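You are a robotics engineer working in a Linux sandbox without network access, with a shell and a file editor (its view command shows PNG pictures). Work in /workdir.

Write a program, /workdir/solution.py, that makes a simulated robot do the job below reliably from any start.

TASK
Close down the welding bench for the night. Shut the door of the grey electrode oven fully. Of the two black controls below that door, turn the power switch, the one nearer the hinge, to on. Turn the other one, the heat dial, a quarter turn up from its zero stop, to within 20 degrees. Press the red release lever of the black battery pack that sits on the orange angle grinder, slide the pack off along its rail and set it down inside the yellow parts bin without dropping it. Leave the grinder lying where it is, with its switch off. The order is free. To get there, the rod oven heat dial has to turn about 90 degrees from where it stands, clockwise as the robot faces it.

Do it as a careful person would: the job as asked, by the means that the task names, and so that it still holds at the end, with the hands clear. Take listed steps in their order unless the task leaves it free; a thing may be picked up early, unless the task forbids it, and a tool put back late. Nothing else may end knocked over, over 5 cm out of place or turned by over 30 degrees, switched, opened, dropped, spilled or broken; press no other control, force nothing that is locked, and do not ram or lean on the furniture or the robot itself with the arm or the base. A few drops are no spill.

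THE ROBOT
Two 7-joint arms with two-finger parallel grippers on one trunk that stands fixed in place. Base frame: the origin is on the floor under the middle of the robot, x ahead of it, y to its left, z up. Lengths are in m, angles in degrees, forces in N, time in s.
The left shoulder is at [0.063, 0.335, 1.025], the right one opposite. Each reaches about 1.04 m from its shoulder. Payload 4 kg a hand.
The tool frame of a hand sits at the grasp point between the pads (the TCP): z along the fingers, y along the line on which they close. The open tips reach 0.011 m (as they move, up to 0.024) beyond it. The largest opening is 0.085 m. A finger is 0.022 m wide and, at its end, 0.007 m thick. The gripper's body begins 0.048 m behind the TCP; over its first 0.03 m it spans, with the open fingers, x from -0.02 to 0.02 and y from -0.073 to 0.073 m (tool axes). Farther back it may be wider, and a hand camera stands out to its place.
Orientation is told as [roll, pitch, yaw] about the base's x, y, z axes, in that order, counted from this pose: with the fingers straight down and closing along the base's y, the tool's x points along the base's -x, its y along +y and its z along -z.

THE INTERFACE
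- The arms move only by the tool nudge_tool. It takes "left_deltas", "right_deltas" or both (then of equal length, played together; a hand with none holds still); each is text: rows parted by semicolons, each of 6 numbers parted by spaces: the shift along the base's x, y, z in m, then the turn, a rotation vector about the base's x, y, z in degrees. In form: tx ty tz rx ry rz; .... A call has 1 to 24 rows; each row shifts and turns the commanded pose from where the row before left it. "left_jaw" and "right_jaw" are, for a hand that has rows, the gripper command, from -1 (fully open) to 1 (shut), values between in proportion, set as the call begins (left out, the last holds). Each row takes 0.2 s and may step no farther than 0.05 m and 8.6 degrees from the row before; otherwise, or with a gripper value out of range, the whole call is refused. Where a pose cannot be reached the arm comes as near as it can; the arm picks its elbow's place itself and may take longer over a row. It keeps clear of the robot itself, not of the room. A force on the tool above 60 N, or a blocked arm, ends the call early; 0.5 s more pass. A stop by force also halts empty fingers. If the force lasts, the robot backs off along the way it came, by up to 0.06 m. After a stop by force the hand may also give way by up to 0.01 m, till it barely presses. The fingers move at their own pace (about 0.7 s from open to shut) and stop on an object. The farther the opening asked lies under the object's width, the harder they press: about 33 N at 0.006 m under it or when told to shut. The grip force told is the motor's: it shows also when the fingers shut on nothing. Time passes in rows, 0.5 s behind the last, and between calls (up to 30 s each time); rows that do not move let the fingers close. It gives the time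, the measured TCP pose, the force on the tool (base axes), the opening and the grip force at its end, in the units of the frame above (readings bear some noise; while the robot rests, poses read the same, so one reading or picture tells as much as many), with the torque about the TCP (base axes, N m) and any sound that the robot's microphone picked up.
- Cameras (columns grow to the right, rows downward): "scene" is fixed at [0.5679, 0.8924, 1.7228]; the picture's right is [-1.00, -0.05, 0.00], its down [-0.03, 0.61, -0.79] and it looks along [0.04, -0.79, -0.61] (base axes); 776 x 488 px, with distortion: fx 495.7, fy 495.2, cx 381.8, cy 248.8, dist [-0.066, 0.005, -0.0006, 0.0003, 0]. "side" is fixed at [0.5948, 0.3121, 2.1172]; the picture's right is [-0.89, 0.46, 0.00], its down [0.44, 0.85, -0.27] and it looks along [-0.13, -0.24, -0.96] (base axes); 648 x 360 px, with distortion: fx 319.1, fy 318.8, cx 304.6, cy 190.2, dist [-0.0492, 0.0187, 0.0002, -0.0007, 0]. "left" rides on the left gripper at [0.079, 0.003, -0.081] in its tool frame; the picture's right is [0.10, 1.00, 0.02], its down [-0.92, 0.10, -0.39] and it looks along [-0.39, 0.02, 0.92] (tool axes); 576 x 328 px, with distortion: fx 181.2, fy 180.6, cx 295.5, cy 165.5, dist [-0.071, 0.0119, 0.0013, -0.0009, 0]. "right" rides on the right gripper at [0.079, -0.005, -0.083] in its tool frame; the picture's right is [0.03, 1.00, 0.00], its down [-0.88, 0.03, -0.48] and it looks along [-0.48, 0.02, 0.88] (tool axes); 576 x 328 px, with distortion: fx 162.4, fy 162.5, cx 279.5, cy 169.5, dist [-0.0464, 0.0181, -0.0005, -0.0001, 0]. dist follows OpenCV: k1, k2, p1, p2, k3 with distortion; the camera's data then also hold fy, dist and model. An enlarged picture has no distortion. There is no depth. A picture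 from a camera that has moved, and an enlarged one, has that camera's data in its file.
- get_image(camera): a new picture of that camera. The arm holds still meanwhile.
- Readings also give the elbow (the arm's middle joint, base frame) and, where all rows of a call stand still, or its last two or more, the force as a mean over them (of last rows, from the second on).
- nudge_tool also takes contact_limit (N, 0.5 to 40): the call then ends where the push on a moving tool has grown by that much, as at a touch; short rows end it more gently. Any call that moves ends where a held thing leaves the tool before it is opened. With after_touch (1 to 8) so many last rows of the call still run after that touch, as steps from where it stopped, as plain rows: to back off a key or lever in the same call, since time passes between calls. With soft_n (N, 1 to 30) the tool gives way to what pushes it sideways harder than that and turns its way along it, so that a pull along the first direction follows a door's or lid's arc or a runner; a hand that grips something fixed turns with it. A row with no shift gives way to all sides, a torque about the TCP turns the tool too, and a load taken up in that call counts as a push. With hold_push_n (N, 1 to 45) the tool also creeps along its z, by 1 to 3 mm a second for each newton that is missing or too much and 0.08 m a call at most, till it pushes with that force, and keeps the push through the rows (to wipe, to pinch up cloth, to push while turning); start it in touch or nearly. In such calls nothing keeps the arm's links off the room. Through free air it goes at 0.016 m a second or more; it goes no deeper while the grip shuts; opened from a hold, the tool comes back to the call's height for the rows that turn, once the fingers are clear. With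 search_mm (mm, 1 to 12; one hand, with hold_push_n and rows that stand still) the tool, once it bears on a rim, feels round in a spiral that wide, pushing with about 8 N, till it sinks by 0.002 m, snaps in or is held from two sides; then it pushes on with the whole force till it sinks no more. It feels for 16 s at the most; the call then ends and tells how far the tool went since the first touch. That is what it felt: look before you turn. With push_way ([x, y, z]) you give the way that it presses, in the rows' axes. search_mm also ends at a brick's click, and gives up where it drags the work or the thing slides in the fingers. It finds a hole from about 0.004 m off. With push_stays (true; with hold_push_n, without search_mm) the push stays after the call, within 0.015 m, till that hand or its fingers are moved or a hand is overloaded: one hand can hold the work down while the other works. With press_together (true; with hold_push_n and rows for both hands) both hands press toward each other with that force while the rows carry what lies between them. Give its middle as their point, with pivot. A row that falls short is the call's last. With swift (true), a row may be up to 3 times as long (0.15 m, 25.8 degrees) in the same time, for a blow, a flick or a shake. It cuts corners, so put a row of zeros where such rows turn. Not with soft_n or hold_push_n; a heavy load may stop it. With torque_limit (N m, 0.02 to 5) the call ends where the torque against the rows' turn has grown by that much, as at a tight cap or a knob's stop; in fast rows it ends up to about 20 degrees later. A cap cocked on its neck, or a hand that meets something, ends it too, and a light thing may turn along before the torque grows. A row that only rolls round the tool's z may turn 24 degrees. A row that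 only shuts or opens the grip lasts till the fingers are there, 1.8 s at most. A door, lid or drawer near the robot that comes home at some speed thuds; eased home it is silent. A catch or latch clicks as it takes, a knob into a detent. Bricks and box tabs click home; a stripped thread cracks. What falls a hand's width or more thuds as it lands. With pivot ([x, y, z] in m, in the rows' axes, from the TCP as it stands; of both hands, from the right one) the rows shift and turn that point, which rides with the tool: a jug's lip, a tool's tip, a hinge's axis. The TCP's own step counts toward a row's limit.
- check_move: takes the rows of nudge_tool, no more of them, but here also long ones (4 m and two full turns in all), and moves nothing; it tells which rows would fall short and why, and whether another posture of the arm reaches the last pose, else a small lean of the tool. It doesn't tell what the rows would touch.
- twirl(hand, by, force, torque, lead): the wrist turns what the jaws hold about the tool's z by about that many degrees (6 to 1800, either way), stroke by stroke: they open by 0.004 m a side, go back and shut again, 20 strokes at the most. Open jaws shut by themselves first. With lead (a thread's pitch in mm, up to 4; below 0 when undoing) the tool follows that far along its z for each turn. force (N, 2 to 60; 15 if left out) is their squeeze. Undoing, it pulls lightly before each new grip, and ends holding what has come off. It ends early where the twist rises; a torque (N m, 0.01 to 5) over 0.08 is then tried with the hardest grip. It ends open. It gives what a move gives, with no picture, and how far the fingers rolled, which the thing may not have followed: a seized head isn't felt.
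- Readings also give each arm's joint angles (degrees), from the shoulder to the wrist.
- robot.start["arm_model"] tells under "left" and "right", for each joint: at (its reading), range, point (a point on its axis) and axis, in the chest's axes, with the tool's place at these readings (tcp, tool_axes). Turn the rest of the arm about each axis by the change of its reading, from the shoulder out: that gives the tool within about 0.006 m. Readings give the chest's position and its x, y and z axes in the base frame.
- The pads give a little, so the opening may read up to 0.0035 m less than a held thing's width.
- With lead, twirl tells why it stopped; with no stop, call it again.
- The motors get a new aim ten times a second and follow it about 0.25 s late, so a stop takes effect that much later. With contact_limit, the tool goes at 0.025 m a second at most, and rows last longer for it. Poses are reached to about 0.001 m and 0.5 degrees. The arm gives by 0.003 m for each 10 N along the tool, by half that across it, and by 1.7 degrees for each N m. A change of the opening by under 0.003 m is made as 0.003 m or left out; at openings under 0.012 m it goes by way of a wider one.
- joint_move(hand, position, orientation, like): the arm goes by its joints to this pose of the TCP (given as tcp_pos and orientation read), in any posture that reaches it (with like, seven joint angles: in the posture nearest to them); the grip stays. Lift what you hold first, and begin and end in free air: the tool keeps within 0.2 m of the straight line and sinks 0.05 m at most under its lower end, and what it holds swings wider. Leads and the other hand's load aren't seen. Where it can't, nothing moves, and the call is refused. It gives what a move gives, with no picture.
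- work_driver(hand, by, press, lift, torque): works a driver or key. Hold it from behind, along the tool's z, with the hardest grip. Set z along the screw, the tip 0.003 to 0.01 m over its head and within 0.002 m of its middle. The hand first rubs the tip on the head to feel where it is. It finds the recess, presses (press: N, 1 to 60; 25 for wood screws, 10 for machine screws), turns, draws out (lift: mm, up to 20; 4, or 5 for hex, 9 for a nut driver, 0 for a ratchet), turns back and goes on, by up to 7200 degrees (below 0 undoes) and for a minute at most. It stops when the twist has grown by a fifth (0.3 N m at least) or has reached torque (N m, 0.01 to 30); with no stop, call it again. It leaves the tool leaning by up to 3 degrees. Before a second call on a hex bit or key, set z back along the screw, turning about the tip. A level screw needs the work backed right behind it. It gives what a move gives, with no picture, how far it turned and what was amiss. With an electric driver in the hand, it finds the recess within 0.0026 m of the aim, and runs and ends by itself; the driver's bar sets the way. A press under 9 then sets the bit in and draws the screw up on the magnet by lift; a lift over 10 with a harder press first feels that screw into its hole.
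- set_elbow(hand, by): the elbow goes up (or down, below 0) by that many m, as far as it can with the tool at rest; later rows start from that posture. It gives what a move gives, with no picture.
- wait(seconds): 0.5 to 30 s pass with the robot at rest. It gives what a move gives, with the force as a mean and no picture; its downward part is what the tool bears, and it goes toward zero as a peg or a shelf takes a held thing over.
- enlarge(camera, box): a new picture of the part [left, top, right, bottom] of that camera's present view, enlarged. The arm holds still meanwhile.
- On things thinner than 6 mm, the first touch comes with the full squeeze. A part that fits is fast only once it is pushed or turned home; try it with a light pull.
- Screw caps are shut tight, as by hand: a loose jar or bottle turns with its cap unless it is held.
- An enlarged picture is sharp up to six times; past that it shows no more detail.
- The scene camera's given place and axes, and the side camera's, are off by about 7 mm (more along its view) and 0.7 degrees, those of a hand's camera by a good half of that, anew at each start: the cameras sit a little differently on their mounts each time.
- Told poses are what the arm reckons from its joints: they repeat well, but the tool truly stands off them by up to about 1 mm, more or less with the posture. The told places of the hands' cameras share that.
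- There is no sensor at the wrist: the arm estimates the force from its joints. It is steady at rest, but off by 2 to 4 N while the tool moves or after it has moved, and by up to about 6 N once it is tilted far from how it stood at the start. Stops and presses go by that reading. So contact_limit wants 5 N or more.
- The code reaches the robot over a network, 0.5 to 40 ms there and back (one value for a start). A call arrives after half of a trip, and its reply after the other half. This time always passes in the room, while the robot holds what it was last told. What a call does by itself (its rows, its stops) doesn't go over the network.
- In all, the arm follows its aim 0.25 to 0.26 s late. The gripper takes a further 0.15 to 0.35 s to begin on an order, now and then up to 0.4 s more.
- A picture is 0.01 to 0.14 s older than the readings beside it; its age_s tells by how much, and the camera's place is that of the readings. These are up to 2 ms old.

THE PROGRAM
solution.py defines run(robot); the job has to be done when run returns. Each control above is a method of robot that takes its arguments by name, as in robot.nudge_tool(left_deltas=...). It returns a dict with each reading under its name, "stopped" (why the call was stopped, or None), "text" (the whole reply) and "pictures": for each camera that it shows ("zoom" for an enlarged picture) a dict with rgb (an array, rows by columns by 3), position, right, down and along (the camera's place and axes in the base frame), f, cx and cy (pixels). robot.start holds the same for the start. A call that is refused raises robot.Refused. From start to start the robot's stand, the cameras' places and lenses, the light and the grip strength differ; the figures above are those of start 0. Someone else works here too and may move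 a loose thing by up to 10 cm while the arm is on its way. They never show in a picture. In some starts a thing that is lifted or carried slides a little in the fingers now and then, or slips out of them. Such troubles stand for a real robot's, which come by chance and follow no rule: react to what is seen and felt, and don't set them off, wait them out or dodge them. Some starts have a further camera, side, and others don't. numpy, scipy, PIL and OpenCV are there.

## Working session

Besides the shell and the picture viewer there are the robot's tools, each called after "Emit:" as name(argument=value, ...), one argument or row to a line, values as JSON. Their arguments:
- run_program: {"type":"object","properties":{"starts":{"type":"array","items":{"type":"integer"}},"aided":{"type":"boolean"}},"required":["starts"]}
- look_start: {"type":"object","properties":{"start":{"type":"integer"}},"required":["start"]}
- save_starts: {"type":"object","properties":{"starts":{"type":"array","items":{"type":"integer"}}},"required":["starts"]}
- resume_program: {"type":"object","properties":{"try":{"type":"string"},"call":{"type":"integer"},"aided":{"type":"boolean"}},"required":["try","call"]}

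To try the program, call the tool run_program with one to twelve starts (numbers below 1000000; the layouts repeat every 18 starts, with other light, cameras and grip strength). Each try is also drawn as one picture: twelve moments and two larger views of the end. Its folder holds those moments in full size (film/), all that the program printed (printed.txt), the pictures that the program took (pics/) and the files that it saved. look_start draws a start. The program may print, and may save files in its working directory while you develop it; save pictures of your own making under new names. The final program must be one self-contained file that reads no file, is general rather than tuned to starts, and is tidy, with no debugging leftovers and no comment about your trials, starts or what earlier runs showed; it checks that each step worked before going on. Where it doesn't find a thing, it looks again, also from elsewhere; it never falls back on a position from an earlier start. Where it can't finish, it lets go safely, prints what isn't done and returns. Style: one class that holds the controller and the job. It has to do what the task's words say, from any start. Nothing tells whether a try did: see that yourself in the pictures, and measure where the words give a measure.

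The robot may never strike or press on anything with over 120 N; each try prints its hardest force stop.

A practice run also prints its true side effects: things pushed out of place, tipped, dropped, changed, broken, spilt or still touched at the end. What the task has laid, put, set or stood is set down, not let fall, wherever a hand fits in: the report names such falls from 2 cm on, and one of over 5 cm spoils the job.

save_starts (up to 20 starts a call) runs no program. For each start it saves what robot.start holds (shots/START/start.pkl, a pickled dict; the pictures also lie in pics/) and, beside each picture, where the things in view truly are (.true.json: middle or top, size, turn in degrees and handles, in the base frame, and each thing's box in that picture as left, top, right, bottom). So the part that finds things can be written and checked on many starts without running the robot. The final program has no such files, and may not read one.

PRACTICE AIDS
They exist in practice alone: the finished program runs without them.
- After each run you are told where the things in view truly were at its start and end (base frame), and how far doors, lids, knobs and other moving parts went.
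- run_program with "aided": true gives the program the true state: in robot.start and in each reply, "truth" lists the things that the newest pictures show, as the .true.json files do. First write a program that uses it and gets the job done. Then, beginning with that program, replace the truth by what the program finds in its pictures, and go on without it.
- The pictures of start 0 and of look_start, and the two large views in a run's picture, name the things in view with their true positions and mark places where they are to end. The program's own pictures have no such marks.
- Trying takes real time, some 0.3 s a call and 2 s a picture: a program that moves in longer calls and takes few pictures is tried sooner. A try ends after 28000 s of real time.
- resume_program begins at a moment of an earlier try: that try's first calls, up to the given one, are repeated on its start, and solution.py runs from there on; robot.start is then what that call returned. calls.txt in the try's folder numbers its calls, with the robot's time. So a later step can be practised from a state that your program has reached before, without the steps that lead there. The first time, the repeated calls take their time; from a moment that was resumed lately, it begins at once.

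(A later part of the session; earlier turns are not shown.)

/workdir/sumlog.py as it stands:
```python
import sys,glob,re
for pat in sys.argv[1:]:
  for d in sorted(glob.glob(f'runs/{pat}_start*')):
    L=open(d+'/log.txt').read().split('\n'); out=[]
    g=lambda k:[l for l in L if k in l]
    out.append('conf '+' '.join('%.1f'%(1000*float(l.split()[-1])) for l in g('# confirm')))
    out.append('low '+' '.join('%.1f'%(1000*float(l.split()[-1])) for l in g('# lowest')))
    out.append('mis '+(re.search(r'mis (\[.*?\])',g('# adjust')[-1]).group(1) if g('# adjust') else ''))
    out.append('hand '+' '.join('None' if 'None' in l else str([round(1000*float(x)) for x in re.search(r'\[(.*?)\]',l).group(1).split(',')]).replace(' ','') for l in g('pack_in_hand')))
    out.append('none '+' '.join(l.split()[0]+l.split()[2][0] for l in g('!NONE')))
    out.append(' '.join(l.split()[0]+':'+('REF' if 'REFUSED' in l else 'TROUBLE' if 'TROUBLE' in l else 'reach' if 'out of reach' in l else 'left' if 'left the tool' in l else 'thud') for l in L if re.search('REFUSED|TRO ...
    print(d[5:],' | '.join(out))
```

```bash
cd /workdir && python3 sumlog.py 031; cat inj.py; grep -n "pointer\|joint" runs/031_start76108/log.txt | cut -c1-120 | sed -n 12,30p
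```

```text
031_start255055 conf 1.5 1.5 1.4 | low 68.7 2.9 | mis [0.2 0.4 0.6 1.5] | hand [-7,1,10] [-7,1,10] [-7,2,10] | none 67b 68b | 
031_start343093 conf 1.1 0.9 0.8 | low 69.3 6.0 | mis [0.2 0.3 0.6 1.2] | hand [-6,1,9] [-5,2,8] [-6,1,9] | none  | 
031_start553738 conf 1.3 1.4 1.5 | low 69.9 4.4 | mis [0.3 0.4 0.8 1.2] | hand [-6,1,12] [-6,1,12] [-6,2,11] | none  | 
031_start634936 conf 0.8 0.7 0.9 | low 69.2 5.4 | mis [0.2 0.3 0.6 1.4] | hand [-4,1,9] [-4,1,9] [-4,1,9] | none  | 
031_start76108 conf 0.8 0.8 0.8 | low 69.9 6.9 | mis [0.2 0.4 0.5 1.5] | hand [-5,2,9] [-5,2,10] [-4,2,9] | none  | 
031_start781924 conf 0.7 0.7 1.0 | low 70.5 7.4 | mis [0.3 0.4 0.7 1.3] | hand [-6,2,8] [-6,2,8] [-5,2,8] | none  | 
031_start791140 conf 1.3 1.1 0.9 | low 69.0 5.2 | mis [0.3 0.3 0.4 1.6] | hand [-6,3,9] [-5,2,9] [-5,2,9] | none  | 
031_start858811 conf 2.1 2.0 1.9 | low 69.4 1.6 | mis [0.2 0.3 0.8 1.2] | hand [-7,1,14] [-6,1,14] [-6,1,14] | none  | 
import sys
mode=sys.argv[1]
open('solution.py','w').write(open('main.py').read()+open('dev.py').read()+'''
MODE=%r
class Inj(Dev):
    done=False
    def carry(s,*poses,**k):
        if MODE.startswith('drop') and not s.done:
            s.done=True; d=np.array(eval(MODE[4:])); p,a=s.pose('left')
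            s.glide('left',s.within_reach(p+d[:3]*(1,1,0),s.turn(Z,d[3])@a),s.within_reach(p+d[:3],s.turn(Z,d[3])@a)); s.set_gap('left',.085); s.shift('left',-.05*s.pose('left')[1][:,2]-.01*X); s.set_gap('left',0)
        return super().carry(*poses,**k)
    def plan_set_down(s,held):
        if MODE=='far' and not s.bin_drawn: return None,-np.inf
        if MODE=='late' and s.taken_from and not s.bin_drawn: return None,-np.inf
        return super().plan_set_down(held)
    np_=0; nb=0
    def measure_pack(s,b):
        r=super().measure_pack(b); s.np_+=1
        return r+(.03,.06,0,0,0) if MODE=='stale' and s.np_==1 else r
    def set_pack_down(s):
        s.nb+=1
        if MODE=='stale' and s.nb==1: s.bin=s.bin+(-.05,.08,0,0,0)
        return super().set_pack_down()
def run(robot):
    robot.start['pictures']={c:robot.get_image(camera=c)['pictures'][c] for c in ('left','scene')}
    d=Inj(robot); d.log=[]
    try: print(d.attempt(d.stow_pack,4),d.attempt(d.clear_hands,2))
    finally: open('log.txt','w').write('\\n'.join(d.log)+'\\n')
'''%mode)
24:27 joint l 69.1 [0.4653, -0.0891, 1.049] F [-0.4, -2.8, 1.4] T [0.33, 0.22, 0.47] g 0.0 q [69, 24, 1, 123, -63, -52, 
25:28 joint l 70.8 [0.4697, -0.0683, 0.9656] F [-1.2, -1.6, 2.7] T [0.25, 0.42, 0.36] g 0.0 q [74, 42, 1, 118, -75, -69,
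27:31 joint l 73.1 [0.4671, -0.0901, 0.9573] F [-1.0, -1.3, 2.4] T [0.15, 0.44, 0.36] g 0.0 q [74, 44, 0, 114, -77, -70,
29:34 joint l 76.0 [0.4679, -0.0809, 0.9637] F [-0.6, -1.5, 3.4] T [0.34, 0.63, 0.33] g 0.0 q [69, 41, -1, 126, -56, -69
33:39 # pointer power switch -44.8
41:48 # pointer power switch 45.0
43:51 # pointer heat dial -59.8
51:60 # pointer heat dial 31.1
53:62 joint l 114.7 [0.3252, -0.0973, 1.132] F [-0.6, -0.8, 0.3] T [-0.01, 0.05, 0.12] g 0.0297 q [58, -5, 0, 125, -34, 
54:63 joint l 120.9 [0.2849, 0.2241, 1.2907] F [-1.8, -1.1, 1.1] T [0.07, -0.17, -0.05] g 0.0297 q [26, -12, 1, 72, 0, 1
56:65 joint l 126.5 [0.5501, 0.3003, 1.2195] F [-2.2, -2.0, 2.0] T [0.29, 0.08, 0.28] g 0.0847 q [5, -4, 2, 93, -3, 49, 
58:68 joint l 129.2 [0.5969, 0.2223, 1.0669] F [-1.0, -1.1, 2.4] T [0.11, 0.11, 0.05] g 0.0847 q [16, 10, -2, 104, 22, 3
60:71 joint l 134.6 [0.6386, 0.2805, 1.0887] F [-0.9, -0.5, 0.9] T [-0.02, 0.31, 0.05] g 0.0847 q [-2, 21, -2, 78, -11, 
62:74 joint l 136.9 [0.6622, 0.3187, 1.0693] F [-2.2, -2.0, 0.4] T [0.13, -0.11, 0.29] g 0.0847 q [-17, 34, -2, 65, -34,
65:77 joint l 142.1 [0.55, 0.2996, 1.2197] F [0.9, 0.4, 0.4] T [-0.11, 0.35, 0.01] g 0.0847 q [1, -4, -1, 93, -3, 49, 4]
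67:79 joint l 144.3 [0.7512, 0.2147, 1.1437] F [-1.6, -0.9, 1.3] T [0.06, 0.03, 0.13] g 0.0847 q [9, 28, 0, 64, 0, 50, 0
72:82 joint l 150.8 [0.7235, 0.2226, 1.0768] F [0.0, 0.5, -0.4] T [-0.16, 0.15, 0.0] g 0.0847 q [-8, 61, -8, 12, -32, 10
77:87 joint r 157.8 [0.4101, 0.0685, 1.2378] F [1.3, 0.1, 1.7] T [-0.14, 0.66, -0.13] g 0.0 q [49, 3, -2, 82, 4, 56, -51
91:101 joint r 184.2 [0.2769, -0.4533, 1.2908] F [1.0, -0.4, 1.6] T [-0.14, 0.38, -0.2] g 0.0 q [-28, -12, 1, 72, 0, 108
```

```bash
cd /workdir && sed -i "s/        if MODE=='late' and/        if MODE=='inhand' and s.held and not s.bin_drawn: return None,-np.inf\n        if MODE=='late' and/" inj.py && python3 inj.py inhand && tail -32 solution.py | head -16
```

```text
    d=Dev(robot); d.log=[]
    try: d.work()
    finally:
        open('log.txt','w').write('\n'.join(d.log)+'\n')
        _pickle.dump([dict(m,views=[({k:v for k,v in p.items() if k!='rgb'},b) for p,b in m['views']]) for m in d.marks],open('marks.pkl','wb'))

MODE='inhand'
class Inj(Dev):
    done=False
    def carry(s,*poses,**k):
        if MODE.startswith('drop') and not s.done:
            s.done=True; d=np.array(eval(MODE[4:])); p,a=s.pose('left')
            s.glide('left',s.within_reach(p+d[:3]*(1,1,0),s.turn(Z,d[3])@a),s.within_reach(p+d[:3],s.turn(Z,d[3])@a)); s.set_gap('left',.085); s.shift('left',-.05*s.pose('left')[1][:,2]-.01*X); s.set_gap('left',0)
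        return super().carry(*poses,**k)
    def plan_set_down(s,held):
        if MODE=='far' and not s.bin_drawn: return None,-np.inf
```

Emit:
resume_program(
  try="031_start76108",
  call=63,
)

```text
start 76108: the program ran to its end; ended at 309 s after 117 calls; force stops 0; side effects: none; picture: runs/032_start76108/film.png
truly, at the start (base frame, m): rod oven door middle [0.491, -0.151, 1.126], turned to 35.0 degrees (shut 0.0, open 110.0); rod oven power switch middle [0.604, -0.059, 0.966], turned to -0.0 degrees (shut 0.0, open 90.0); rod oven heat dial middle [0.597, -0.139, 0.966], turned to -0.0 degrees (shut 0.0, open 120.0); angle grinder middle [0.592, 0.262, 0.946], turned 176.0 degrees; battery pack middle [0.702, 0.224, 0.978], turned 176.0 degrees; parts bin middle [0.914, 0.187, 0.95], turned 176.0 degrees; grinding disc middle [0.472, 0.241, 0.982], turned to 0.0 degrees (shut 0.0, open 360.0); angle grinder switch middle [0.562, 0.234, 0.974], slid to 0.0 (shut 0.0, open 0.012)
truly, at the end (base frame, m): rod oven door middle [0.59, -0.181, 1.126], turned to -0.0 degrees (shut 0.0, open 110.0); rod oven power switch middle [0.604, -0.06, 0.966], turned to 90.0 degrees (shut 0.0, open 90.0); rod oven heat dial middle [0.597, -0.14, 0.966], turned to 91.2 degrees (shut 0.0, open 120.0); angle grinder middle [0.593, 0.262, 0.946], turned 176.0 degrees; battery pack middle [0.863, 0.18, 0.932], turned -96.0 degrees; parts bin middle [0.875, 0.192, 0.95], turned 176.0 degrees; grinding disc middle [0.473, 0.242, 0.982], turned to 0.0 degrees (shut 0.0, open 360.0); angle grinder switch middle [0.563, 0.235, 0.974], slid to 0.0 (shut 0.0, open 0.012)
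truly, parts that move: rod oven door turns from 0 (shut) to 110 (open) degrees: 35 at the start, -0 to 35 on the way, -0 at the end; rod oven power switch turns from 0 (shut) to 90 (open) degrees: -0 at the start, -0 to 90 on the way, 90 at the end; rod oven heat dial turns from 0 (shut) to 120 (open) degrees: -0 at the start, -0 to 91.2 on the way, 91.2 at the end; grinding disc turns from 0 (shut) to 360 (open) degrees: 0 at the start, 0 to 0 on the way, 0 at the end; angle grinder switch slides from 0 (shut) to 12 (open) mm: 0 at the start, 0 to 0 on the way, 0 at the end; first battery pack release turns from 0 (shut) to 14 (open) degrees: -0 at the start, -0 to 11.7 on the way, -0 at the end; welding bench fourth drawer slides from 0 (shut) to 340 (open) mm: 0 at the start, 0 to 0 on the way, 0 at the end; welding bench third drawer slides from 0 (shut) to 340 (open) mm: 0 at the start, 0 to 0 on the way, 0 at the end
trouble at 41 RuntimeError('the bin is out of reach')
True True
```

```bash
cd /workdir && cp main.py main_v5.py && cp main.py solution.py && python3 -m py_compile solution.py && grep -nE "^class |^def |open\(|pickle|truth|print\(" solution.py; for n in 968428 319371 358240 390763 327184 801498 188243 91710 911321 374250 211261 791530; do echo -n "$n:$((n%18)):$(ls -d runs/*_start$n 2>/dev/null | wc -l) "; done
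```

```text
12:class WeldingBench:
1066:            print(f"done: {task}" if self.attempt(step, tries) else f"NOT DONE: {task}: {self.trouble}")
1069:def run(robot):
968428:10:0 319371:15:0 358240:4:0 390763:1:0 327184:16:0 801498:12:0 188243:17:0 91710:0:0 911321:17:0 374250:12:0 211261:13:0 791530:16:0 
```

Emit:
run_program(
  starts=[968428,319371,358240,390763,327184,801498,188243,91710,911321,374250,211261,791530],
)

```text
start 968428: the program ran to its end; ended at 219 s after 119 calls; force stops 0; side effects: none; picture: runs/033_start968428/film.png
truly, at the start (base frame, m): rod oven door middle [0.491, -0.069, 1.111], turned to 38.7 degrees (shut 0.0, open 110.0); rod oven power switch middle [0.594, 0.039, 0.951], turned to -0.0 degrees (shut 0.0, open 90.0); rod oven heat dial middle [0.603, -0.04, 0.95], turned to -0.0 degrees (shut 0.0, open 120.0); angle grinder middle [0.519, 0.352, 0.931], turned -173.0 degrees; battery pack middle [0.634, 0.336, 0.963], turned -173.0 degrees; parts bin middle [0.85, 0.342, 0.935], turned -173.0 degrees; grinding disc middle [0.405, 0.308, 0.967], turned to 0.0 degrees (shut 0.0, open 360.0); angle grinder switch middle [0.495, 0.319, 0.959], slid to 0.0 (shut 0.0, open 0.012)
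truly, at the end (base frame, m): rod oven door middle [0.605, -0.083, 1.111], turned to -0.0 degrees (shut 0.0, open 110.0); rod oven power switch middle [0.594, 0.038, 0.951], turned to 90.0 degrees (shut 0.0, open 90.0); rod oven heat dial middle [0.603, -0.041, 0.951], turned to 91.4 degrees (shut 0.0, open 120.0); angle grinder middle [0.519, 0.352, 0.931], turned -173.0 degrees; battery pack middle [0.855, 0.332, 0.917], turned -68.0 degrees; parts bin middle [0.85, 0.342, 0.935], turned -173.0 degrees; grinding disc middle [0.406, 0.309, 0.967], turned to -0.0 degrees (shut 0.0, open 360.0); angle grinder switch middle [0.495, 0.32, 0.959], slid to 0.0 (shut 0.0, open 0.012)
truly, parts that move: rod oven door turns from 0 (shut) to 110 (open) degrees: 38.7 at the start, -0 to 38.7 on the way, -0 at the end; rod oven power switch turns from 0 (shut) to 90 (open) degrees: -0 at the start, -0 to 90 on the way, 90 at the end; rod oven heat dial turns from 0 (shut) to 120 (open) degrees: -0 at the start, -0 to 91.4 on the way, 91.4 at the end; grinding disc turns from 0 (shut) to 360 (open) degrees: 0 at the start, 0 to 0 on the way, -0 at the end; angle grinder switch slides from 0 (shut) to 12 (open) mm: 0 at the start, 0 to 0 on the way, 0 at the end; first battery pack release turns from 0 (shut) to 14 (open) degrees: -0 at the start, -0 to 13.7 on the way, -0 at the end; welding bench fourth drawer slides from 0 (shut) to 340 (open) mm: 0 at the start, 0 to 0 on the way, 0 at the end; welding bench third drawer slides from 0 (shut) to 340 (open) mm: 0 at the start, 0 to 0 on the way, 0 at the end
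done: shut the oven door
done: turn the power switch on
done: turn the heat dial up
done: put the battery pack in the bin
done: clear the hands

start 319371: the program ran to its end; ended at 215 s after 119 calls; force stops 0; side effects: none; picture: runs/033_start319371/film.png
truly, at the start (base frame, m): rod oven door middle [0.481, -0.131, 1.129], turned to 35.0 degrees (shut 0.0, open 110.0); rod oven power switch middle [0.58, -0.024, 0.969], turned to -0.0 degrees (shut 0.0, open 90.0); rod oven heat dial middle [0.585, -0.104, 0.969], turned to -0.0 degrees (shut 0.0, open 120.0); angle grinder middle [0.523, 0.292, 0.949], turned -176.0 degrees; battery pack middle [0.637, 0.27, 0.981], turned -176.0 degrees; parts bin middle [0.853, 0.264, 0.953], turned -176.0 degrees; grinding disc middle [0.407, 0.255, 0.985], turned to 0.0 degrees (shut 0.0, open 360.0); angle grinder switch middle [0.497, 0.261, 0.977], slid to 0.0 (shut 0.0, open 0.012); first battery pack release middle [0.675, 0.272, 0.989], turned to -0.0 degrees (shut 0.0, open 14.0)
truly, at the end (base frame, m): rod oven door middle [0.584, -0.146, 1.129], turned to -0.0 degrees (shut 0.0, open 110.0); rod oven power switch middle [0.58, -0.025, 0.969], turned to 90.0 degrees (shut 0.0, open 90.0); rod oven heat dial middle [0.585, -0.104, 0.969], turned to 91.1 degrees (shut 0.0, open 120.0); angle grinder middle [0.523, 0.292, 0.949], turned -176.0 degrees; battery pack middle [0.843, 0.246, 0.935], turned -83.0 degrees; parts bin middle [0.853, 0.264, 0.953], turned -176.0 degrees; grinding disc middle [0.407, 0.256, 0.985], turned to -0.0 degrees (shut 0.0, open 360.0); angle grinder switch middle [0.497, 0.261, 0.977], slid to 0.0 (shut 0.0, open 0.012)
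truly, parts that move: rod oven door turns from 0 (shut) to 110 (open) degrees: 35 at the start, -0 to 35 on the way, -0 at the end; rod oven power switch turns from 0 (shut) to 90 (open) degrees: -0 at the start, -0 to 90 on the way, 90 at the end; rod oven heat dial turns from 0 (shut) to 120 (open) degrees: -0 at the start, -0 to 91.1 on the way, 91.1 at the end; grinding disc turns from 0 (shut) to 360 (open) degrees: 0 at the start, 0 to 0 on the way, -0 at the end; angle grinder switch slides from 0 (shut) to 12 (open) mm: 0 at the start, 0 to 0 on the way, 0 at the end; first battery pack release turns from 0 (shut) to 14 (open) degrees: -0 at the start, -0 to 14 on the way, -0 at the end; welding bench fourth drawer slides from 0 (shut) to 340 (open) mm: 0 at the start, 0 to 0 on the way, 0 at the end; welding bench third drawer slides from 0 (shut) to 340 (open) mm: 0 at the start, 0 to 0 on the way, 0 at the end
done: shut the oven door
done: turn the power switch on
done: turn the heat dial up
done: put the battery pack in the bin
done: clear the hands

start 358240: the program ran to its end; ended at 212 s after 118 calls; force stops 0; side effects: none; picture: runs/033_start358240/film.png
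truly, at the start (base frame, m): rod oven door middle [0.491, -0.151, 1.126], turned to 35.0 degrees (shut 0.0, open 110.0); rod oven power switch middle [0.604, -0.059, 0.966], turned to -0.0 degrees (shut 0.0, open 90.0); rod oven heat dial middle [0.597, -0.139, 0.966], turned to -0.0 degrees (shut 0.0, open 120.0); angle grinder middle [0.592, 0.262, 0.946], turned 176.0 degrees; battery pack middle [0.701, 0.224, 0.978], turned 176.0 degrees; parts bin middle [0.914, 0.187, 0.95], turned 176.0 degrees; grinding disc middle [0.472, 0.242, 0.982], turned to 0.0 degrees (shut 0.0, open 360.0); angle grinder switch middle [0.562, 0.235, 0.974], slid to 0.0 (shut 0.0, open 0.012)
truly, at the end (base frame, m): rod oven door middle [0.591, -0.181, 1.126], turned to -0.0 degrees (shut 0.0, open 110.0); rod oven power switch middle [0.604, -0.06, 0.966], turned to 90.0 degrees (shut 0.0, open 90.0); rod oven heat dial middle [0.597, -0.14, 0.966], turned to 91.1 degrees (shut 0.0, open 120.0); angle grinder middle [0.592, 0.262, 0.946], turned 176.0 degrees; battery pack middle [0.895, 0.184, 0.932], turned -101.0 degrees; parts bin middle [0.914, 0.187, 0.95], turned 176.0 degrees; grinding disc middle [0.472, 0.242, 0.982], turned to 0.0 degrees (shut 0.0, open 360.0); angle grinder switch middle [0.562, 0.235, 0.974], slid to 0.0 (shut 0.0, open 0.012)
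truly, parts that move: rod oven door turns from 0 (shut) to 110 (open) degrees: 35 at the start, -0 to 35 on the way, -0 at the end; rod oven power switch turns from 0 (shut) to 90 (open) degrees: -0 at the start, -0 to 90 on the way, 90 at the end; rod oven heat dial turns from 0 (shut) to 120 (open) degrees: -0 at the start, -0 to 91.1 on the way, 91.1 at the end; grinding disc turns from 0 (shut) to 360 (open) degrees: 0 at the start, 0 to 0 on the way, 0 at the end; angle grinder switch slides from 0 (shut) to 12 (open) mm: 0 at the start, 0 to 0 on the way, 0 at the end; welding bench fourth drawer slides from 0 (shut) to 340 (open) mm: 0 at the start, 0 to 0 on the way, 0 at the end; first battery pack release turns from 0 (shut) to 14 (open) degrees: -0 at the start, -0 to 11.1 on the way, -0 at the end; welding bench third drawer slides from 0 (shut) to 340 (open) mm: 0 at the start, 0 to 0 on the way, 0 at the end
done: shut the oven door
done: turn the power switch on
done: turn the heat dial up
done: put the battery pack in the bin
done: clear the hands

start 390763: the program ran to its end; ended at 213 s after 118 calls; force stops 0; side effects: none; picture: runs/033_start390763/film.png
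truly, at the start (base frame, m): rod oven door middle [0.448, -0.175, 1.122], turned to 35.0 degrees (shut 0.0, open 110.0); rod oven power switch middle [0.552, -0.074, 0.962], turned to -0.0 degrees (shut 0.0, open 90.0); rod oven heat dial middle [0.553, -0.154, 0.962], turned to -0.0 degrees (shut 0.0, open 120.0); angle grinder middle [0.512, 0.245, 0.942], turned -179.0 degrees; battery pack middle [0.625, 0.217, 0.974], turned -179.0 degrees; parts bin middle [0.84, 0.199, 0.946], turned -179.0 degrees; grinding disc middle [0.395, 0.214, 0.978], turned to 0.0 degrees (shut 0.0, open 360.0); angle grinder switch middle [0.485, 0.215, 0.97], slid to 0.0 (shut 0.0, open 0.012); first battery pack release middle [0.662, 0.217, 0.982], turned to -0.0 degrees (shut 0.0, open 14.0)
truly, at the end (base frame, m): rod oven door middle [0.55, -0.196, 1.122], turned to -0.0 degrees (shut 0.0, open 110.0); rod oven power switch middle [0.552, -0.074, 0.962], turned to 90.0 degrees (shut 0.0, open 90.0); rod oven heat dial middle [0.553, -0.154, 0.962], turned to 91.0 degrees (shut 0.0, open 120.0); angle grinder middle [0.512, 0.245, 0.942], turned -179.0 degrees; battery pack middle [0.828, 0.181, 0.928], turned -89.0 degrees; parts bin middle [0.84, 0.199, 0.946], turned -179.0 degrees; grinding disc middle [0.395, 0.214, 0.978], turned to -0.0 degrees (shut 0.0, open 360.0); angle grinder switch middle [0.485, 0.215, 0.97], slid to 0.0 (shut 0.0, open 0.012)
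truly, parts that move: rod oven door turns from 0 (shut) to 110 (open) degrees: 35 at the start, -0 to 35 on the way, -0 at the end; rod oven power switch turns from 0 (shut) to 90 (open) degrees: -0 at the start, -0 to 90 on the way, 90 at the end; rod oven heat dial turns from 0 (shut) to 120 (open) degrees: -0 at the start, -0 to 91 on the way, 91 at the end; grinding disc turns from 0 (shut) to 360 (open) degrees: 0 at the start, 0 to 0 on the way, -0 at the end; angle grinder switch slides from 0 (shut) to 12 (open) mm: 0 at the start, 0 to 0 on the way, 0 at the end; first battery pack release turns from 0 (shut) to 14 (open) degrees: -0 at the start, -0 to 13.9 on the way, -0 at the end; welding bench fourth drawer slides from 0 (shut) to 340 (open) mm: 0 at the start, 0 to 0 on the way, 0 at the end; welding bench third drawer slides from 0 (shut) to 340 (open) mm: 0 at the start, 0 to 0 on the way, 0 at the end
done: shut the oven door
done: turn the power switch on
done: turn the heat dial up
done: put the battery pack in the bin
done: clear the hands

start 327184: the program ran to its end; ended at 217 s after 118 calls; force stops 0; side effects: none; picture: runs/033_start327184/film.png
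truly, at the start (base frame, m): rod oven door middle [0.466, -0.134, 1.117], turned to 40.8 degrees (shut 0.0, open 110.0); rod oven power switch middle [0.591, -0.049, 0.957], turned to -0.0 degrees (shut 0.0, open 90.0); rod oven heat dial middle [0.587, -0.129, 0.956], turned to -0.0 degrees (shut 0.0, open 120.0); angle grinder middle [0.571, 0.272, 0.937], turned 177.0 degrees; battery pack middle [0.682, 0.236, 0.969], turned 177.0 degrees; parts bin middle [0.895, 0.205, 0.941], turned 177.0 degrees; grinding disc middle [0.452, 0.248, 0.973], turned to 0.0 degrees (shut 0.0, open 360.0); angle grinder switch middle [0.542, 0.243, 0.965], slid to 0.0 (shut 0.0, open 0.012)
truly, at the end (base frame, m): rod oven door middle [0.581, -0.171, 1.117], turned to -0.0 degrees (shut 0.0, open 110.0); rod oven power switch middle [0.591, -0.05, 0.957], turned to 90.0 degrees (shut 0.0, open 90.0); rod oven heat dial middle [0.587, -0.13, 0.957], turned to 91.1 degrees (shut 0.0, open 120.0); angle grinder middle [0.572, 0.272, 0.937], turned 177.0 degrees; battery pack middle [0.882, 0.198, 0.923], turned -92.0 degrees; parts bin middle [0.895, 0.205, 0.941], turned 177.0 degrees; grinding disc middle [0.454, 0.249, 0.973], turned to -0.0 degrees (shut 0.0, open 360.0); angle grinder switch middle [0.543, 0.245, 0.965], slid to 0.0 (shut 0.0, open 0.012)
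truly, parts that move: rod oven door turns from 0 (shut) to 110 (open) degrees: 40.8 at the start, -0 to 40.8 on the way, -0 at the end; rod oven power switch turns from 0 (shut) to 90 (open) degrees: -0 at the start, -0 to 90 on the way, 90 at the end; rod oven heat dial turns from 0 (shut) to 120 (open) degrees: -0 at the start, -0 to 91.1 on the way, 91.1 at the end; grinding disc turns from 0 (shut) to 360 (open) degrees: 0 at the start, 0 to 0 on the way, -0 at the end; angle grinder switch slides from 0 (shut) to 12 (open) mm: 0 at the start, 0 to 0 on the way, 0 at the end; first battery pack release turns from 0 (shut) to 14 (open) degrees: -0 at the start, -0 to 13.6 on the way, -0 at the end; welding bench fourth drawer slides from 0 (shut) to 340 (open) mm: 0 at the start, 0 to 0 on the way, 0 at the end; welding bench third drawer slides from 0 (shut) to 340 (open) mm: 0 at the start, 0 to 0 on the way, 0 at the end
done: shut the oven door
done: turn the power switch on
done: turn the heat dial up
done: put the battery pack in the bin
done: clear the hands

start 801498: the program ran to its end; ended at 214 s after 119 calls; force stops 0; side effects: none; picture: runs/033_start801498/film.png
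truly, at the start (base frame, m): rod oven door middle [0.49, -0.137, 1.121], turned to 35.0 degrees (shut 0.0, open 110.0); rod oven power switch middle [0.598, -0.039, 0.96], turned to -0.0 degrees (shut 0.0, open 90.0); rod oven heat dial middle [0.596, -0.119, 0.96], turned to -0.0 degrees (shut 0.0, open 120.0); angle grinder middle [0.569, 0.281, 0.94], turned 179.0 degrees; battery pack middle [0.68, 0.249, 0.972], turned 179.0 degrees; parts bin middle [0.895, 0.223, 0.944], turned 179.0 degrees; grinding disc middle [0.451, 0.254, 0.976], turned to 0.0 degrees (shut 0.0, open 360.0); angle grinder switch middle [0.541, 0.252, 0.968], slid to 0.0 (shut 0.0, open 0.012)
truly, at the end (base frame, m): rod oven door middle [0.591, -0.162, 1.121], turned to -0.0 degrees (shut 0.0, open 110.0); rod oven power switch middle [0.598, -0.04, 0.96], turned to 90.0 degrees (shut 0.0, open 90.0); rod oven heat dial middle [0.596, -0.12, 0.96], turned to 90.9 degrees (shut 0.0, open 120.0); angle grinder middle [0.569, 0.281, 0.94], turned 179.0 degrees; battery pack middle [0.887, 0.205, 0.926], turned -86.0 degrees; parts bin middle [0.895, 0.223, 0.944], turned 179.0 degrees; grinding disc middle [0.451, 0.254, 0.976], turned to 0.0 degrees (shut 0.0, open 360.0); angle grinder switch middle [0.541, 0.252, 0.968], slid to 0.0 (shut 0.0, open 0.012)
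truly, parts that move: rod oven door turns from 0 (shut) to 110 (open) degrees: 35 at the start, -0 to 35 on the way, -0 at the end; rod oven power switch turns from 0 (shut) to 90 (open) degrees: -0 at the start, -0 to 90 on the way, 90 at the end; rod oven heat dial turns from 0 (shut) to 120 (open) degrees: -0 at the start, -0 to 90.9 on the way, 90.9 at the end; grinding disc turns from 0 (shut) to 360 (open) degrees: 0 at the start, 0 to 0 on the way, 0 at the end; angle grinder switch slides from 0 (shut) to 12 (open) mm: 0 at the start, 0 to 0 on the way, 0 at the end; first battery pack release turns from 0 (shut) to 14 (open) degrees: -0 at the start, -0 to 13.6 on the way, -0 at the end; welding bench fourth drawer slides from 0 (shut) to 340 (open) mm: 0 at the start, 0 to 0 on the way, 0 at the end; welding bench third drawer slides from 0 (shut) to 340 (open) mm: 0 at the start, 0 to 0 on the way, 0 at the end
done: shut the oven door
done: turn the power switch on
done: turn the heat dial up
done: put the battery pack in the bin
done: clear the hands

start 188243: the program ran to its end; ended at 214 s after 118 calls; force stops 0; side effects: none; picture: runs/033_start188243/film.png
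truly, at the start (base frame, m): rod oven door middle [0.47, -0.113, 1.111], turned to 42.8 degrees (shut 0.0, open 110.0); rod oven power switch middle [0.598, -0.03, 0.951], turned to -0.0 degrees (shut 0.0, open 90.0); rod oven heat dial middle [0.595, -0.11, 0.951], turned to -0.0 degrees (shut 0.0, open 120.0); angle grinder middle [0.572, 0.29, 0.931], turned 178.0 degrees; battery pack middle [0.683, 0.257, 0.963], turned 178.0 degrees; parts bin middle [0.898, 0.229, 0.935], turned 178.0 degrees; grinding disc middle [0.454, 0.264, 0.967], turned to 0.0 degrees (shut 0.0, open 360.0); angle grinder switch middle [0.544, 0.261, 0.959], slid to 0.0 (shut 0.0, open 0.012)
truly, at the end (base frame, m): rod oven door middle [0.59, -0.153, 1.111], turned to -0.0 degrees (shut 0.0, open 110.0); rod oven power switch middle [0.598, -0.031, 0.951], turned to 90.0 degrees (shut 0.0, open 90.0); rod oven heat dial middle [0.595, -0.111, 0.951], turned to 91.1 degrees (shut 0.0, open 120.0); angle grinder middle [0.572, 0.29, 0.931], turned 178.0 degrees; battery pack middle [0.882, 0.212, 0.917], turned -95.0 degrees; parts bin middle [0.898, 0.229, 0.935], turned 178.0 degrees; grinding disc middle [0.454, 0.264, 0.967], turned to -0.0 degrees (shut 0.0, open 360.0); angle grinder switch middle [0.544, 0.261, 0.959], slid to 0.0 (shut 0.0, open 0.012)
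truly, parts that move: rod oven door turns from 0 (shut) to 110 (open) degrees: 42.8 at the start, -0 to 42.8 on the way, -0 at the end; rod oven power switch turns from 0 (shut) to 90 (open) degrees: -0 at the start, -0 to 90 on the way, 90 at the end; rod oven heat dial turns from 0 (shut) to 120 (open) degrees: -0 at the start, -0 to 91.1 on the way, 91.1 at the end; grinding disc turns from 0 (shut) to 360 (open) degrees: 0 at the start, 0 to 0 on the way, -0 at the end; angle grinder switch slides from 0 (shut) to 12 (open) mm: 0 at the start, 0 to 0 on the way, 0 at the end; first battery pack release turns from 0 (shut) to 14 (open) degrees: -0 at the start, -0 to 11.9 on the way, -0 at the end; welding bench fourth drawer slides from 0 (shut) to 340 (open) mm: 0 at the start, 0 to 0 on the way, 0 at the end; welding bench third drawer slides from 0 (shut) to 340 (open) mm: 0 at the start, 0 to 0 on the way, 0 at the end
done: shut the oven door
done: turn the power switch on
done: turn the heat dial up
done: put the battery pack in the bin
done: clear the hands

start 91710: the program ran to its end; ended at 215 s after 118 calls; force stops 0; side effects: none; picture: runs/033_start91710/film.png
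truly, at the start (base frame, m): rod oven door middle [0.498, -0.078, 1.125], turned to 41.9 degrees (shut 0.0, open 110.0); rod oven power switch middle [0.614, 0.019, 0.964], turned to -0.0 degrees (shut 0.0, open 90.0); rod oven heat dial middle [0.619, -0.061, 0.964], turned to -0.0 degrees (shut 0.0, open 120.0); angle grinder middle [0.556, 0.335, 0.945], turned -176.0 degrees; battery pack middle [0.67, 0.313, 0.977], turned -176.0 degrees; parts bin middle [0.886, 0.307, 0.949], turned -176.0 degrees; grinding disc middle [0.441, 0.298, 0.981], turned to 0.0 degrees (shut 0.0, open 360.0); angle grinder switch middle [0.531, 0.304, 0.973], slid to 0.0 (shut 0.0, open 0.012)
truly, at the end (base frame, m): rod oven door middle [0.619, -0.104, 1.125], turned to -0.0 degrees (shut 0.0, open 110.0); rod oven power switch middle [0.614, 0.018, 0.964], turned to 90.0 degrees (shut 0.0, open 90.0); rod oven heat dial middle [0.619, -0.062, 0.964], turned to 91.2 degrees (shut 0.0, open 120.0); angle grinder middle [0.557, 0.336, 0.945], turned -176.0 degrees; battery pack middle [0.87, 0.287, 0.93], turned -86.0 degrees; parts bin middle [0.886, 0.307, 0.949], turned -176.0 degrees; grinding disc middle [0.442, 0.299, 0.981], turned to -0.0 degrees (shut 0.0, open 360.0); angle grinder switch middle [0.532, 0.305, 0.973], slid to 0.0 (shut 0.0, open 0.012)
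truly, parts that move: rod oven door turns from 0 (shut) to 110 (open) degrees: 41.9 at the start, -0 to 41.9 on the way, -0 at the end; rod oven power switch turns from 0 (shut) to 90 (open) degrees: -0 at the start, -0 to 90 on the way, 90 at the end; rod oven heat dial turns from 0 (shut) to 120 (open) degrees: -0 at the start, -0 to 91.2 on the way, 91.2 at the end; grinding disc turns from 0 (shut) to 360 (open) degrees: 0 at the start, 0 to 0 on the way, -0 at the end; angle grinder switch slides from 0 (shut) to 12 (open) mm: 0 at the start, 0 to 0 on the way, 0 at the end; first battery pack release turns from 0 (shut) to 14 (open) degrees: -0 at the start, -0 to 13.7 on the way, -0 at the end; welding bench fourth drawer slides from 0 (shut) to 340 (open) mm: 0 at the start, 0 to 0 on the way, 0 at the end; welding bench third drawer slides from 0 (shut) to 340 (open) mm: 0 at the start, 0 to 0 on the way, 0 at the end
done: shut the oven door
done: turn the power switch on
done: turn the heat dial up
done: put the battery pack in the bin
done: clear the hands

start 911321: the program ran to its end; ended at 217 s after 118 calls; force stops 0; side effects: none; picture: runs/033_start911321/film.png
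truly, at the start (base frame, m): rod oven door middle [0.47, -0.113, 1.111], turned to 42.8 degrees (shut 0.0, open 110.0); rod oven power switch middle [0.598, -0.03, 0.951], turned to -0.0 degrees (shut 0.0, open 90.0); rod oven heat dial middle [0.595, -0.11, 0.951], turned to -0.0 degrees (shut 0.0, open 120.0); angle grinder middle [0.572, 0.29, 0.931], turned 178.0 degrees; battery pack middle [0.683, 0.257, 0.963], turned 178.0 degrees; parts bin middle [0.898, 0.229, 0.935], turned 178.0 degrees; grinding disc middle [0.454, 0.264, 0.967], turned to 0.0 degrees (shut 0.0, open 360.0); angle grinder switch middle [0.544, 0.261, 0.959], slid to 0.0 (shut 0.0, open 0.012)
truly, at the end (base frame, m): rod oven door middle [0.59, -0.153, 1.111], turned to -0.0 degrees (shut 0.0, open 110.0); rod oven power switch middle [0.598, -0.031, 0.951], turned to 90.0 degrees (shut 0.0, open 90.0); rod oven heat dial middle [0.595, -0.111, 0.951], turned to 91.2 degrees (shut 0.0, open 120.0); angle grinder middle [0.572, 0.29, 0.931], turned 178.0 degrees; battery pack middle [0.884, 0.216, 0.917], turned -91.0 degrees; parts bin middle [0.897, 0.229, 0.935], turned 178.0 degrees; grinding disc middle [0.454, 0.265, 0.967], turned to 0.0 degrees (shut 0.0, open 360.0); angle grinder switch middle [0.544, 0.261, 0.959], slid to 0.0 (shut 0.0, open 0.012)
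truly, parts that move: rod oven door turns from 0 (shut) to 110 (open) degrees: 42.8 at the start, -0 to 42.8 on the way, -0 at the end; rod oven power switch turns from 0 (shut) to 90 (open) degrees: -0 at the start, -0 to 90 on the way, 90 at the end; rod oven heat dial turns from 0 (shut) to 120 (open) degrees: -0 at the start, -0 to 91.2 on the way, 91.2 at the end; grinding disc turns from 0 (shut) to 360 (open) degrees: 0 at the start, 0 to 0 on the way, 0 at the end; angle grinder switch slides from 0 (shut) to 12 (open) mm: 0 at the start, 0 to 0 on the way, 0 at the end; first battery pack release turns from 0 (shut) to 14 (open) degrees: -0 at the start, -0 to 13.8 on the way, -0 at the end; welding bench fourth drawer slides from 0 (shut) to 340 (open) mm: 0 at the start, 0 to 0 on the way, 0 at the end; welding bench third drawer slides from 0 (shut) to 340 (open) mm: 0 at the start, 0 to 0 on the way, 0 at the end
done: shut the oven door
done: turn the power switch on
done: turn the heat dial up
done: put the battery pack in the bin
done: clear the hands

start 374250: the program ran to its end; ended at 211 s after 118 calls; force stops 0; side effects: none; picture: runs/033_start374250/film.png
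truly, at the start (base frame, m): rod oven door middle [0.49, -0.137, 1.121], turned to 35.0 degrees (shut 0.0, open 110.0); rod oven power switch middle [0.598, -0.039, 0.96], turned to -0.0 degrees (shut 0.0, open 90.0); rod oven heat dial middle [0.596, -0.119, 0.96], turned to -0.0 degrees (shut 0.0, open 120.0); angle grinder middle [0.569, 0.281, 0.94], turned 179.0 degrees; battery pack middle [0.68, 0.249, 0.972], turned 179.0 degrees; parts bin middle [0.895, 0.223, 0.944], turned 179.0 degrees; grinding disc middle [0.451, 0.254, 0.976], turned to 0.0 degrees (shut 0.0, open 360.0); angle grinder switch middle [0.541, 0.252, 0.968], slid to 0.0 (shut 0.0, open 0.012)
truly, at the end (base frame, m): rod oven door middle [0.591, -0.162, 1.121], turned to -0.0 degrees (shut 0.0, open 110.0); rod oven power switch middle [0.598, -0.04, 0.96], turned to 90.0 degrees (shut 0.0, open 90.0); rod oven heat dial middle [0.596, -0.12, 0.96], turned to 91.3 degrees (shut 0.0, open 120.0); angle grinder middle [0.569, 0.281, 0.94], turned 179.0 degrees; battery pack middle [0.883, 0.217, 0.926], turned -91.0 degrees; parts bin middle [0.895, 0.223, 0.944], turned 179.0 degrees; grinding disc middle [0.451, 0.254, 0.976], turned to 0.0 degrees (shut 0.0, open 360.0); angle grinder switch middle [0.541, 0.252, 0.968], slid to 0.0 (shut 0.0, open 0.012)
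truly, parts that move: rod oven door turns from 0 (shut) to 110 (open) degrees: 35 at the start, -0 to 35 on the way, -0 at the end; rod oven power switch turns from 0 (shut) to 90 (open) degrees: -0 at the start, -0 to 90 on the way, 90 at the end; rod oven heat dial turns from 0 (shut) to 120 (open) degrees: -0 at the start, -0 to 91.3 on the way, 91.3 at the end; grinding disc turns from 0 (shut) to 360 (open) degrees: 0 at the start, 0 to 0 on the way, 0 at the end; angle grinder switch slides from 0 (shut) to 12 (open) mm: 0 at the start, 0 to 0 on the way, 0 at the end; welding bench fourth drawer slides from 0 (shut) to 340 (open) mm: 0 at the start, 0 to 0 on the way, 0 at the end; first battery pack release turns from 0 (shut) to 14 (open) degrees: -0 at the start, -0 to 13.9 on the way, -0 at the end; welding bench third drawer slides from 0 (shut) to 340 (open) mm: 0 at the start, 0 to 0 on the way, 0 at the end
done: shut the oven door
done: turn the power switch on
done: turn the heat dial up
done: put the battery pack in the bin
done: clear the hands

start 211261: the program ran to its end; ended at 215 s after 118 calls; force stops 0; side effects: none; picture: runs/033_start211261/film.png
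truly, at the start (base frame, m): rod oven door middle [0.472, -0.145, 1.129], turned to 39.4 degrees (shut 0.0, open 110.0); rod oven power switch middle [0.598, -0.064, 0.968], turned to -0.0 degrees (shut 0.0, open 90.0); rod oven heat dial middle [0.59, -0.143, 0.968], turned to -0.0 degrees (shut 0.0, open 120.0); angle grinder middle [0.594, 0.257, 0.949], turned 174.0 degrees; battery pack middle [0.703, 0.217, 0.981], turned 174.0 degrees; parts bin middle [0.914, 0.175, 0.953], turned 174.0 degrees; grinding disc middle [0.474, 0.24, 0.985], turned to 0.0 degrees (shut 0.0, open 360.0); angle grinder switch middle [0.563, 0.231, 0.976], slid to 0.0 (shut 0.0, open 0.012)
truly, at the end (base frame, m): rod oven door middle [0.582, -0.185, 1.129], turned to -0.0 degrees (shut 0.0, open 110.0); rod oven power switch middle [0.598, -0.064, 0.968], turned to 90.0 degrees (shut 0.0, open 90.0); rod oven heat dial middle [0.589, -0.144, 0.968], turned to 90.9 degrees (shut 0.0, open 120.0); angle grinder middle [0.595, 0.258, 0.949], turned 174.0 degrees; battery pack middle [0.899, 0.158, 0.934], turned -102.0 degrees; parts bin middle [0.915, 0.175, 0.953], turned 174.0 degrees; grinding disc middle [0.475, 0.241, 0.985], turned to 0.0 degrees (shut 0.0, open 360.0); angle grinder switch middle [0.565, 0.232, 0.976], slid to 0.0 (shut 0.0, open 0.012)
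truly, parts that move: rod oven door turns from 0 (shut) to 110 (open) degrees: 39.4 at the start, -0 to 39.4 on the way, -0 at the end; rod oven power switch turns from 0 (shut) to 90 (open) degrees: -0 at the start, -0 to 90 on the way, 90 at the end; rod oven heat dial turns from 0 (shut) to 120 (open) degrees: -0 at the start, -0 to 90.9 on the way, 90.9 at the end; grinding disc turns from 0 (shut) to 360 (open) degrees: 0 at the start, 0 to 0 on the way, 0 at the end; angle grinder switch slides from 0 (shut) to 12 (open) mm: 0 at the start, 0 to 0 on the way, 0 at the end; first battery pack release turns from 0 (shut) to 14 (open) degrees: -0 at the start, -0 to 11.3 on the way, -0 at the end; welding bench fourth drawer slides from 0 (shut) to 340 (open) mm: 0 at the start, 0 to 0 on the way, 0 at the end; welding bench third drawer slides from 0 (shut) to 340 (open) mm: 0 at the start, 0 to 0 on the way, 0 at the end
done: shut the oven door
done: turn the power switch on
done: turn the heat dial up
done: put the battery pack in the bin
done: clear the hands

start 791530: the program ran to its end; ended at 221 s after 118 calls; force stops 0; side effects: none; picture: runs/033_start791530/film.png
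truly, at the start (base frame, m): rod oven door middle [0.466, -0.134, 1.117], turned to 40.8 degrees (shut 0.0, open 110.0); rod oven power switch middle [0.591, -0.049, 0.957], turned to -0.0 degrees (shut 0.0, open 90.0); rod oven heat dial middle [0.587, -0.129, 0.956], turned to -0.0 degrees (shut 0.0, open 120.0); angle grinder middle [0.571, 0.272, 0.937], turned 177.0 degrees; battery pack middle [0.682, 0.236, 0.969], turned 177.0 degrees; parts bin middle [0.895, 0.205, 0.941], turned 177.0 degrees; grinding disc middle [0.452, 0.248, 0.973], turned to 0.0 degrees (shut 0.0, open 360.0); angle grinder switch middle [0.542, 0.243, 0.965], slid to 0.0 (shut 0.0, open 0.012)
truly, at the end (base frame, m): rod oven door middle [0.581, -0.171, 1.117], turned to -0.0 degrees (shut 0.0, open 110.0); rod oven power switch middle [0.591, -0.05, 0.957], turned to 90.0 degrees (shut 0.0, open 90.0); rod oven heat dial middle [0.587, -0.13, 0.957], turned to 90.9 degrees (shut 0.0, open 120.0); angle grinder middle [0.572, 0.272, 0.937], turned 177.0 degrees; battery pack middle [0.88, 0.192, 0.923], turned -91.0 degrees; parts bin middle [0.895, 0.205, 0.941], turned 177.0 degrees; grinding disc middle [0.453, 0.249, 0.973], turned to 0.0 degrees (shut 0.0, open 360.0); angle grinder switch middle [0.543, 0.244, 0.965], slid to 0.0 (shut 0.0, open 0.012)
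truly, parts that move: rod oven door turns from 0 (shut) to 110 (open) degrees: 40.8 at the start, -0 to 40.8 on the way, -0 at the end; rod oven power switch turns from 0 (shut) to 90 (open) degrees: -0 at the start, -0 to 90 on the way, 90 at the end; rod oven heat dial turns from 0 (shut) to 120 (open) degrees: -0 at the start, -0 to 90.9 on the way, 90.9 at the end; grinding disc turns from 0 (shut) to 360 (open) degrees: 0 at the start, 0 to 0 on the way, 0 at the end; angle grinder switch slides from 0 (shut) to 12 (open) mm: 0 at the start, 0 to 0 on the way, 0 at the end; first battery pack release turns from 0 (shut) to 14 (open) degrees: -0 at the start, -0 to 13.9 on the way, -0 at the end; welding bench fourth drawer slides from 0 (shut) to 340 (open) mm: 0 at the start, 0 to 0 on the way, 0 at the end; welding bench third drawer slides from 0 (shut) to 340 (open) mm: 0 at the start, 0 to 0 on the way, 0 at the end
done: shut the oven door
done: turn the power switch on
done: turn the heat dial up
done: put the battery pack in the bin
done: clear the hands
```

View /workdir/runs/033_start358240/film.png

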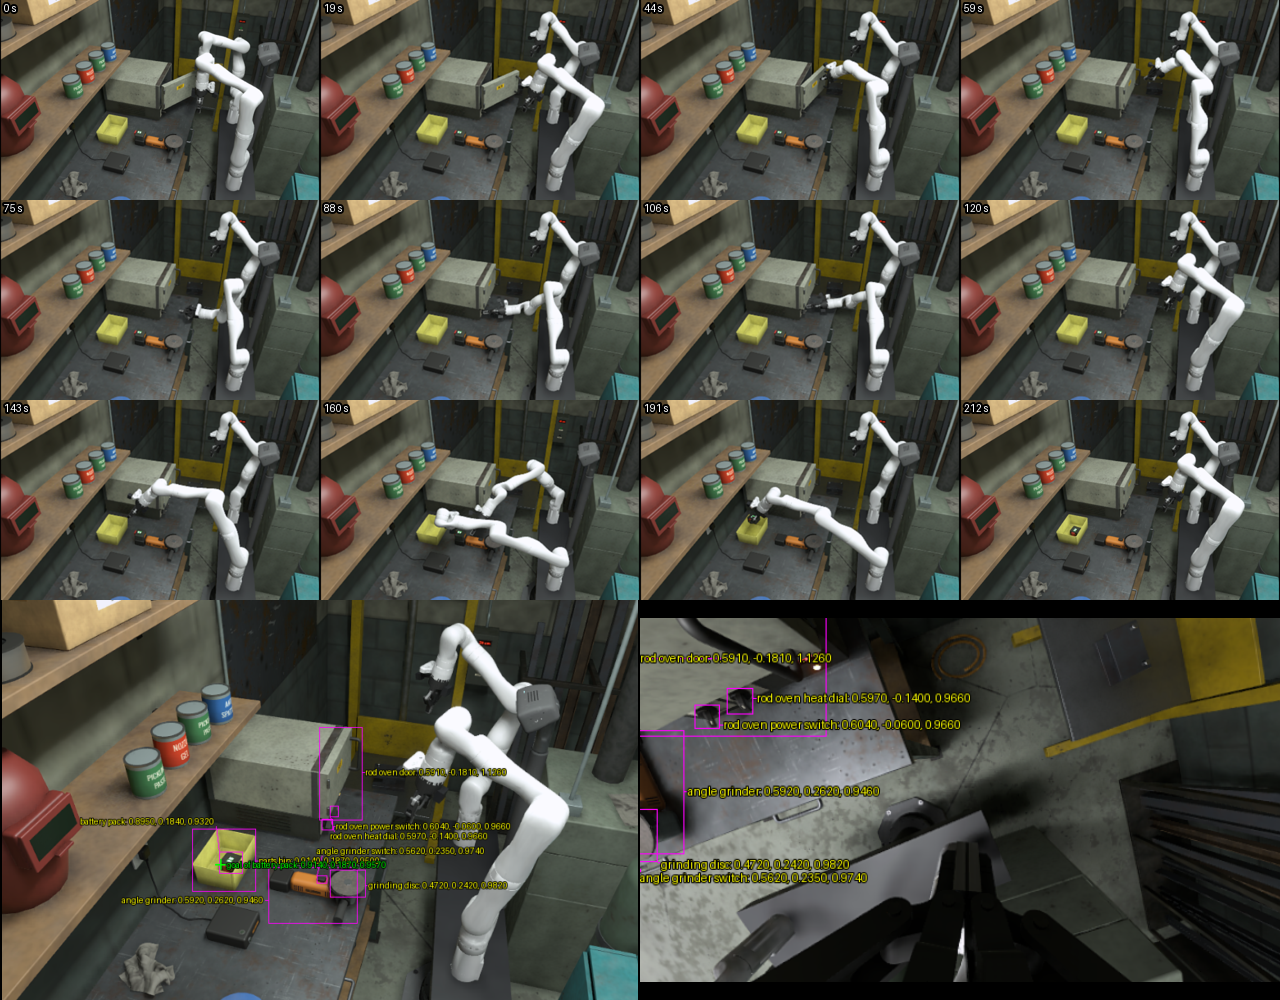

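```bash
cd /workdir && cmp solution.py runs/033_start358240/solution.py && cmp solution.py main.py && echo same; grep -c "NOT DONE" runs/033_*/printed.txt
```

```text
same
runs/033_start188243/printed.txt:0
runs/033_start211261/printed.txt:0
runs/033_start319371/printed.txt:0
runs/033_start327184/printed.txt:0
runs/033_start358240/printed.txt:0
runs/033_start374250/printed.txt:0
runs/033_start390763/printed.txt:0
runs/033_start791530/printed.txt:0
runs/033_start801498/printed.txt:0
runs/033_start911321/printed.txt:0
runs/033_start91710/printed.txt:0
runs/033_start968428/printed.txt:0
```

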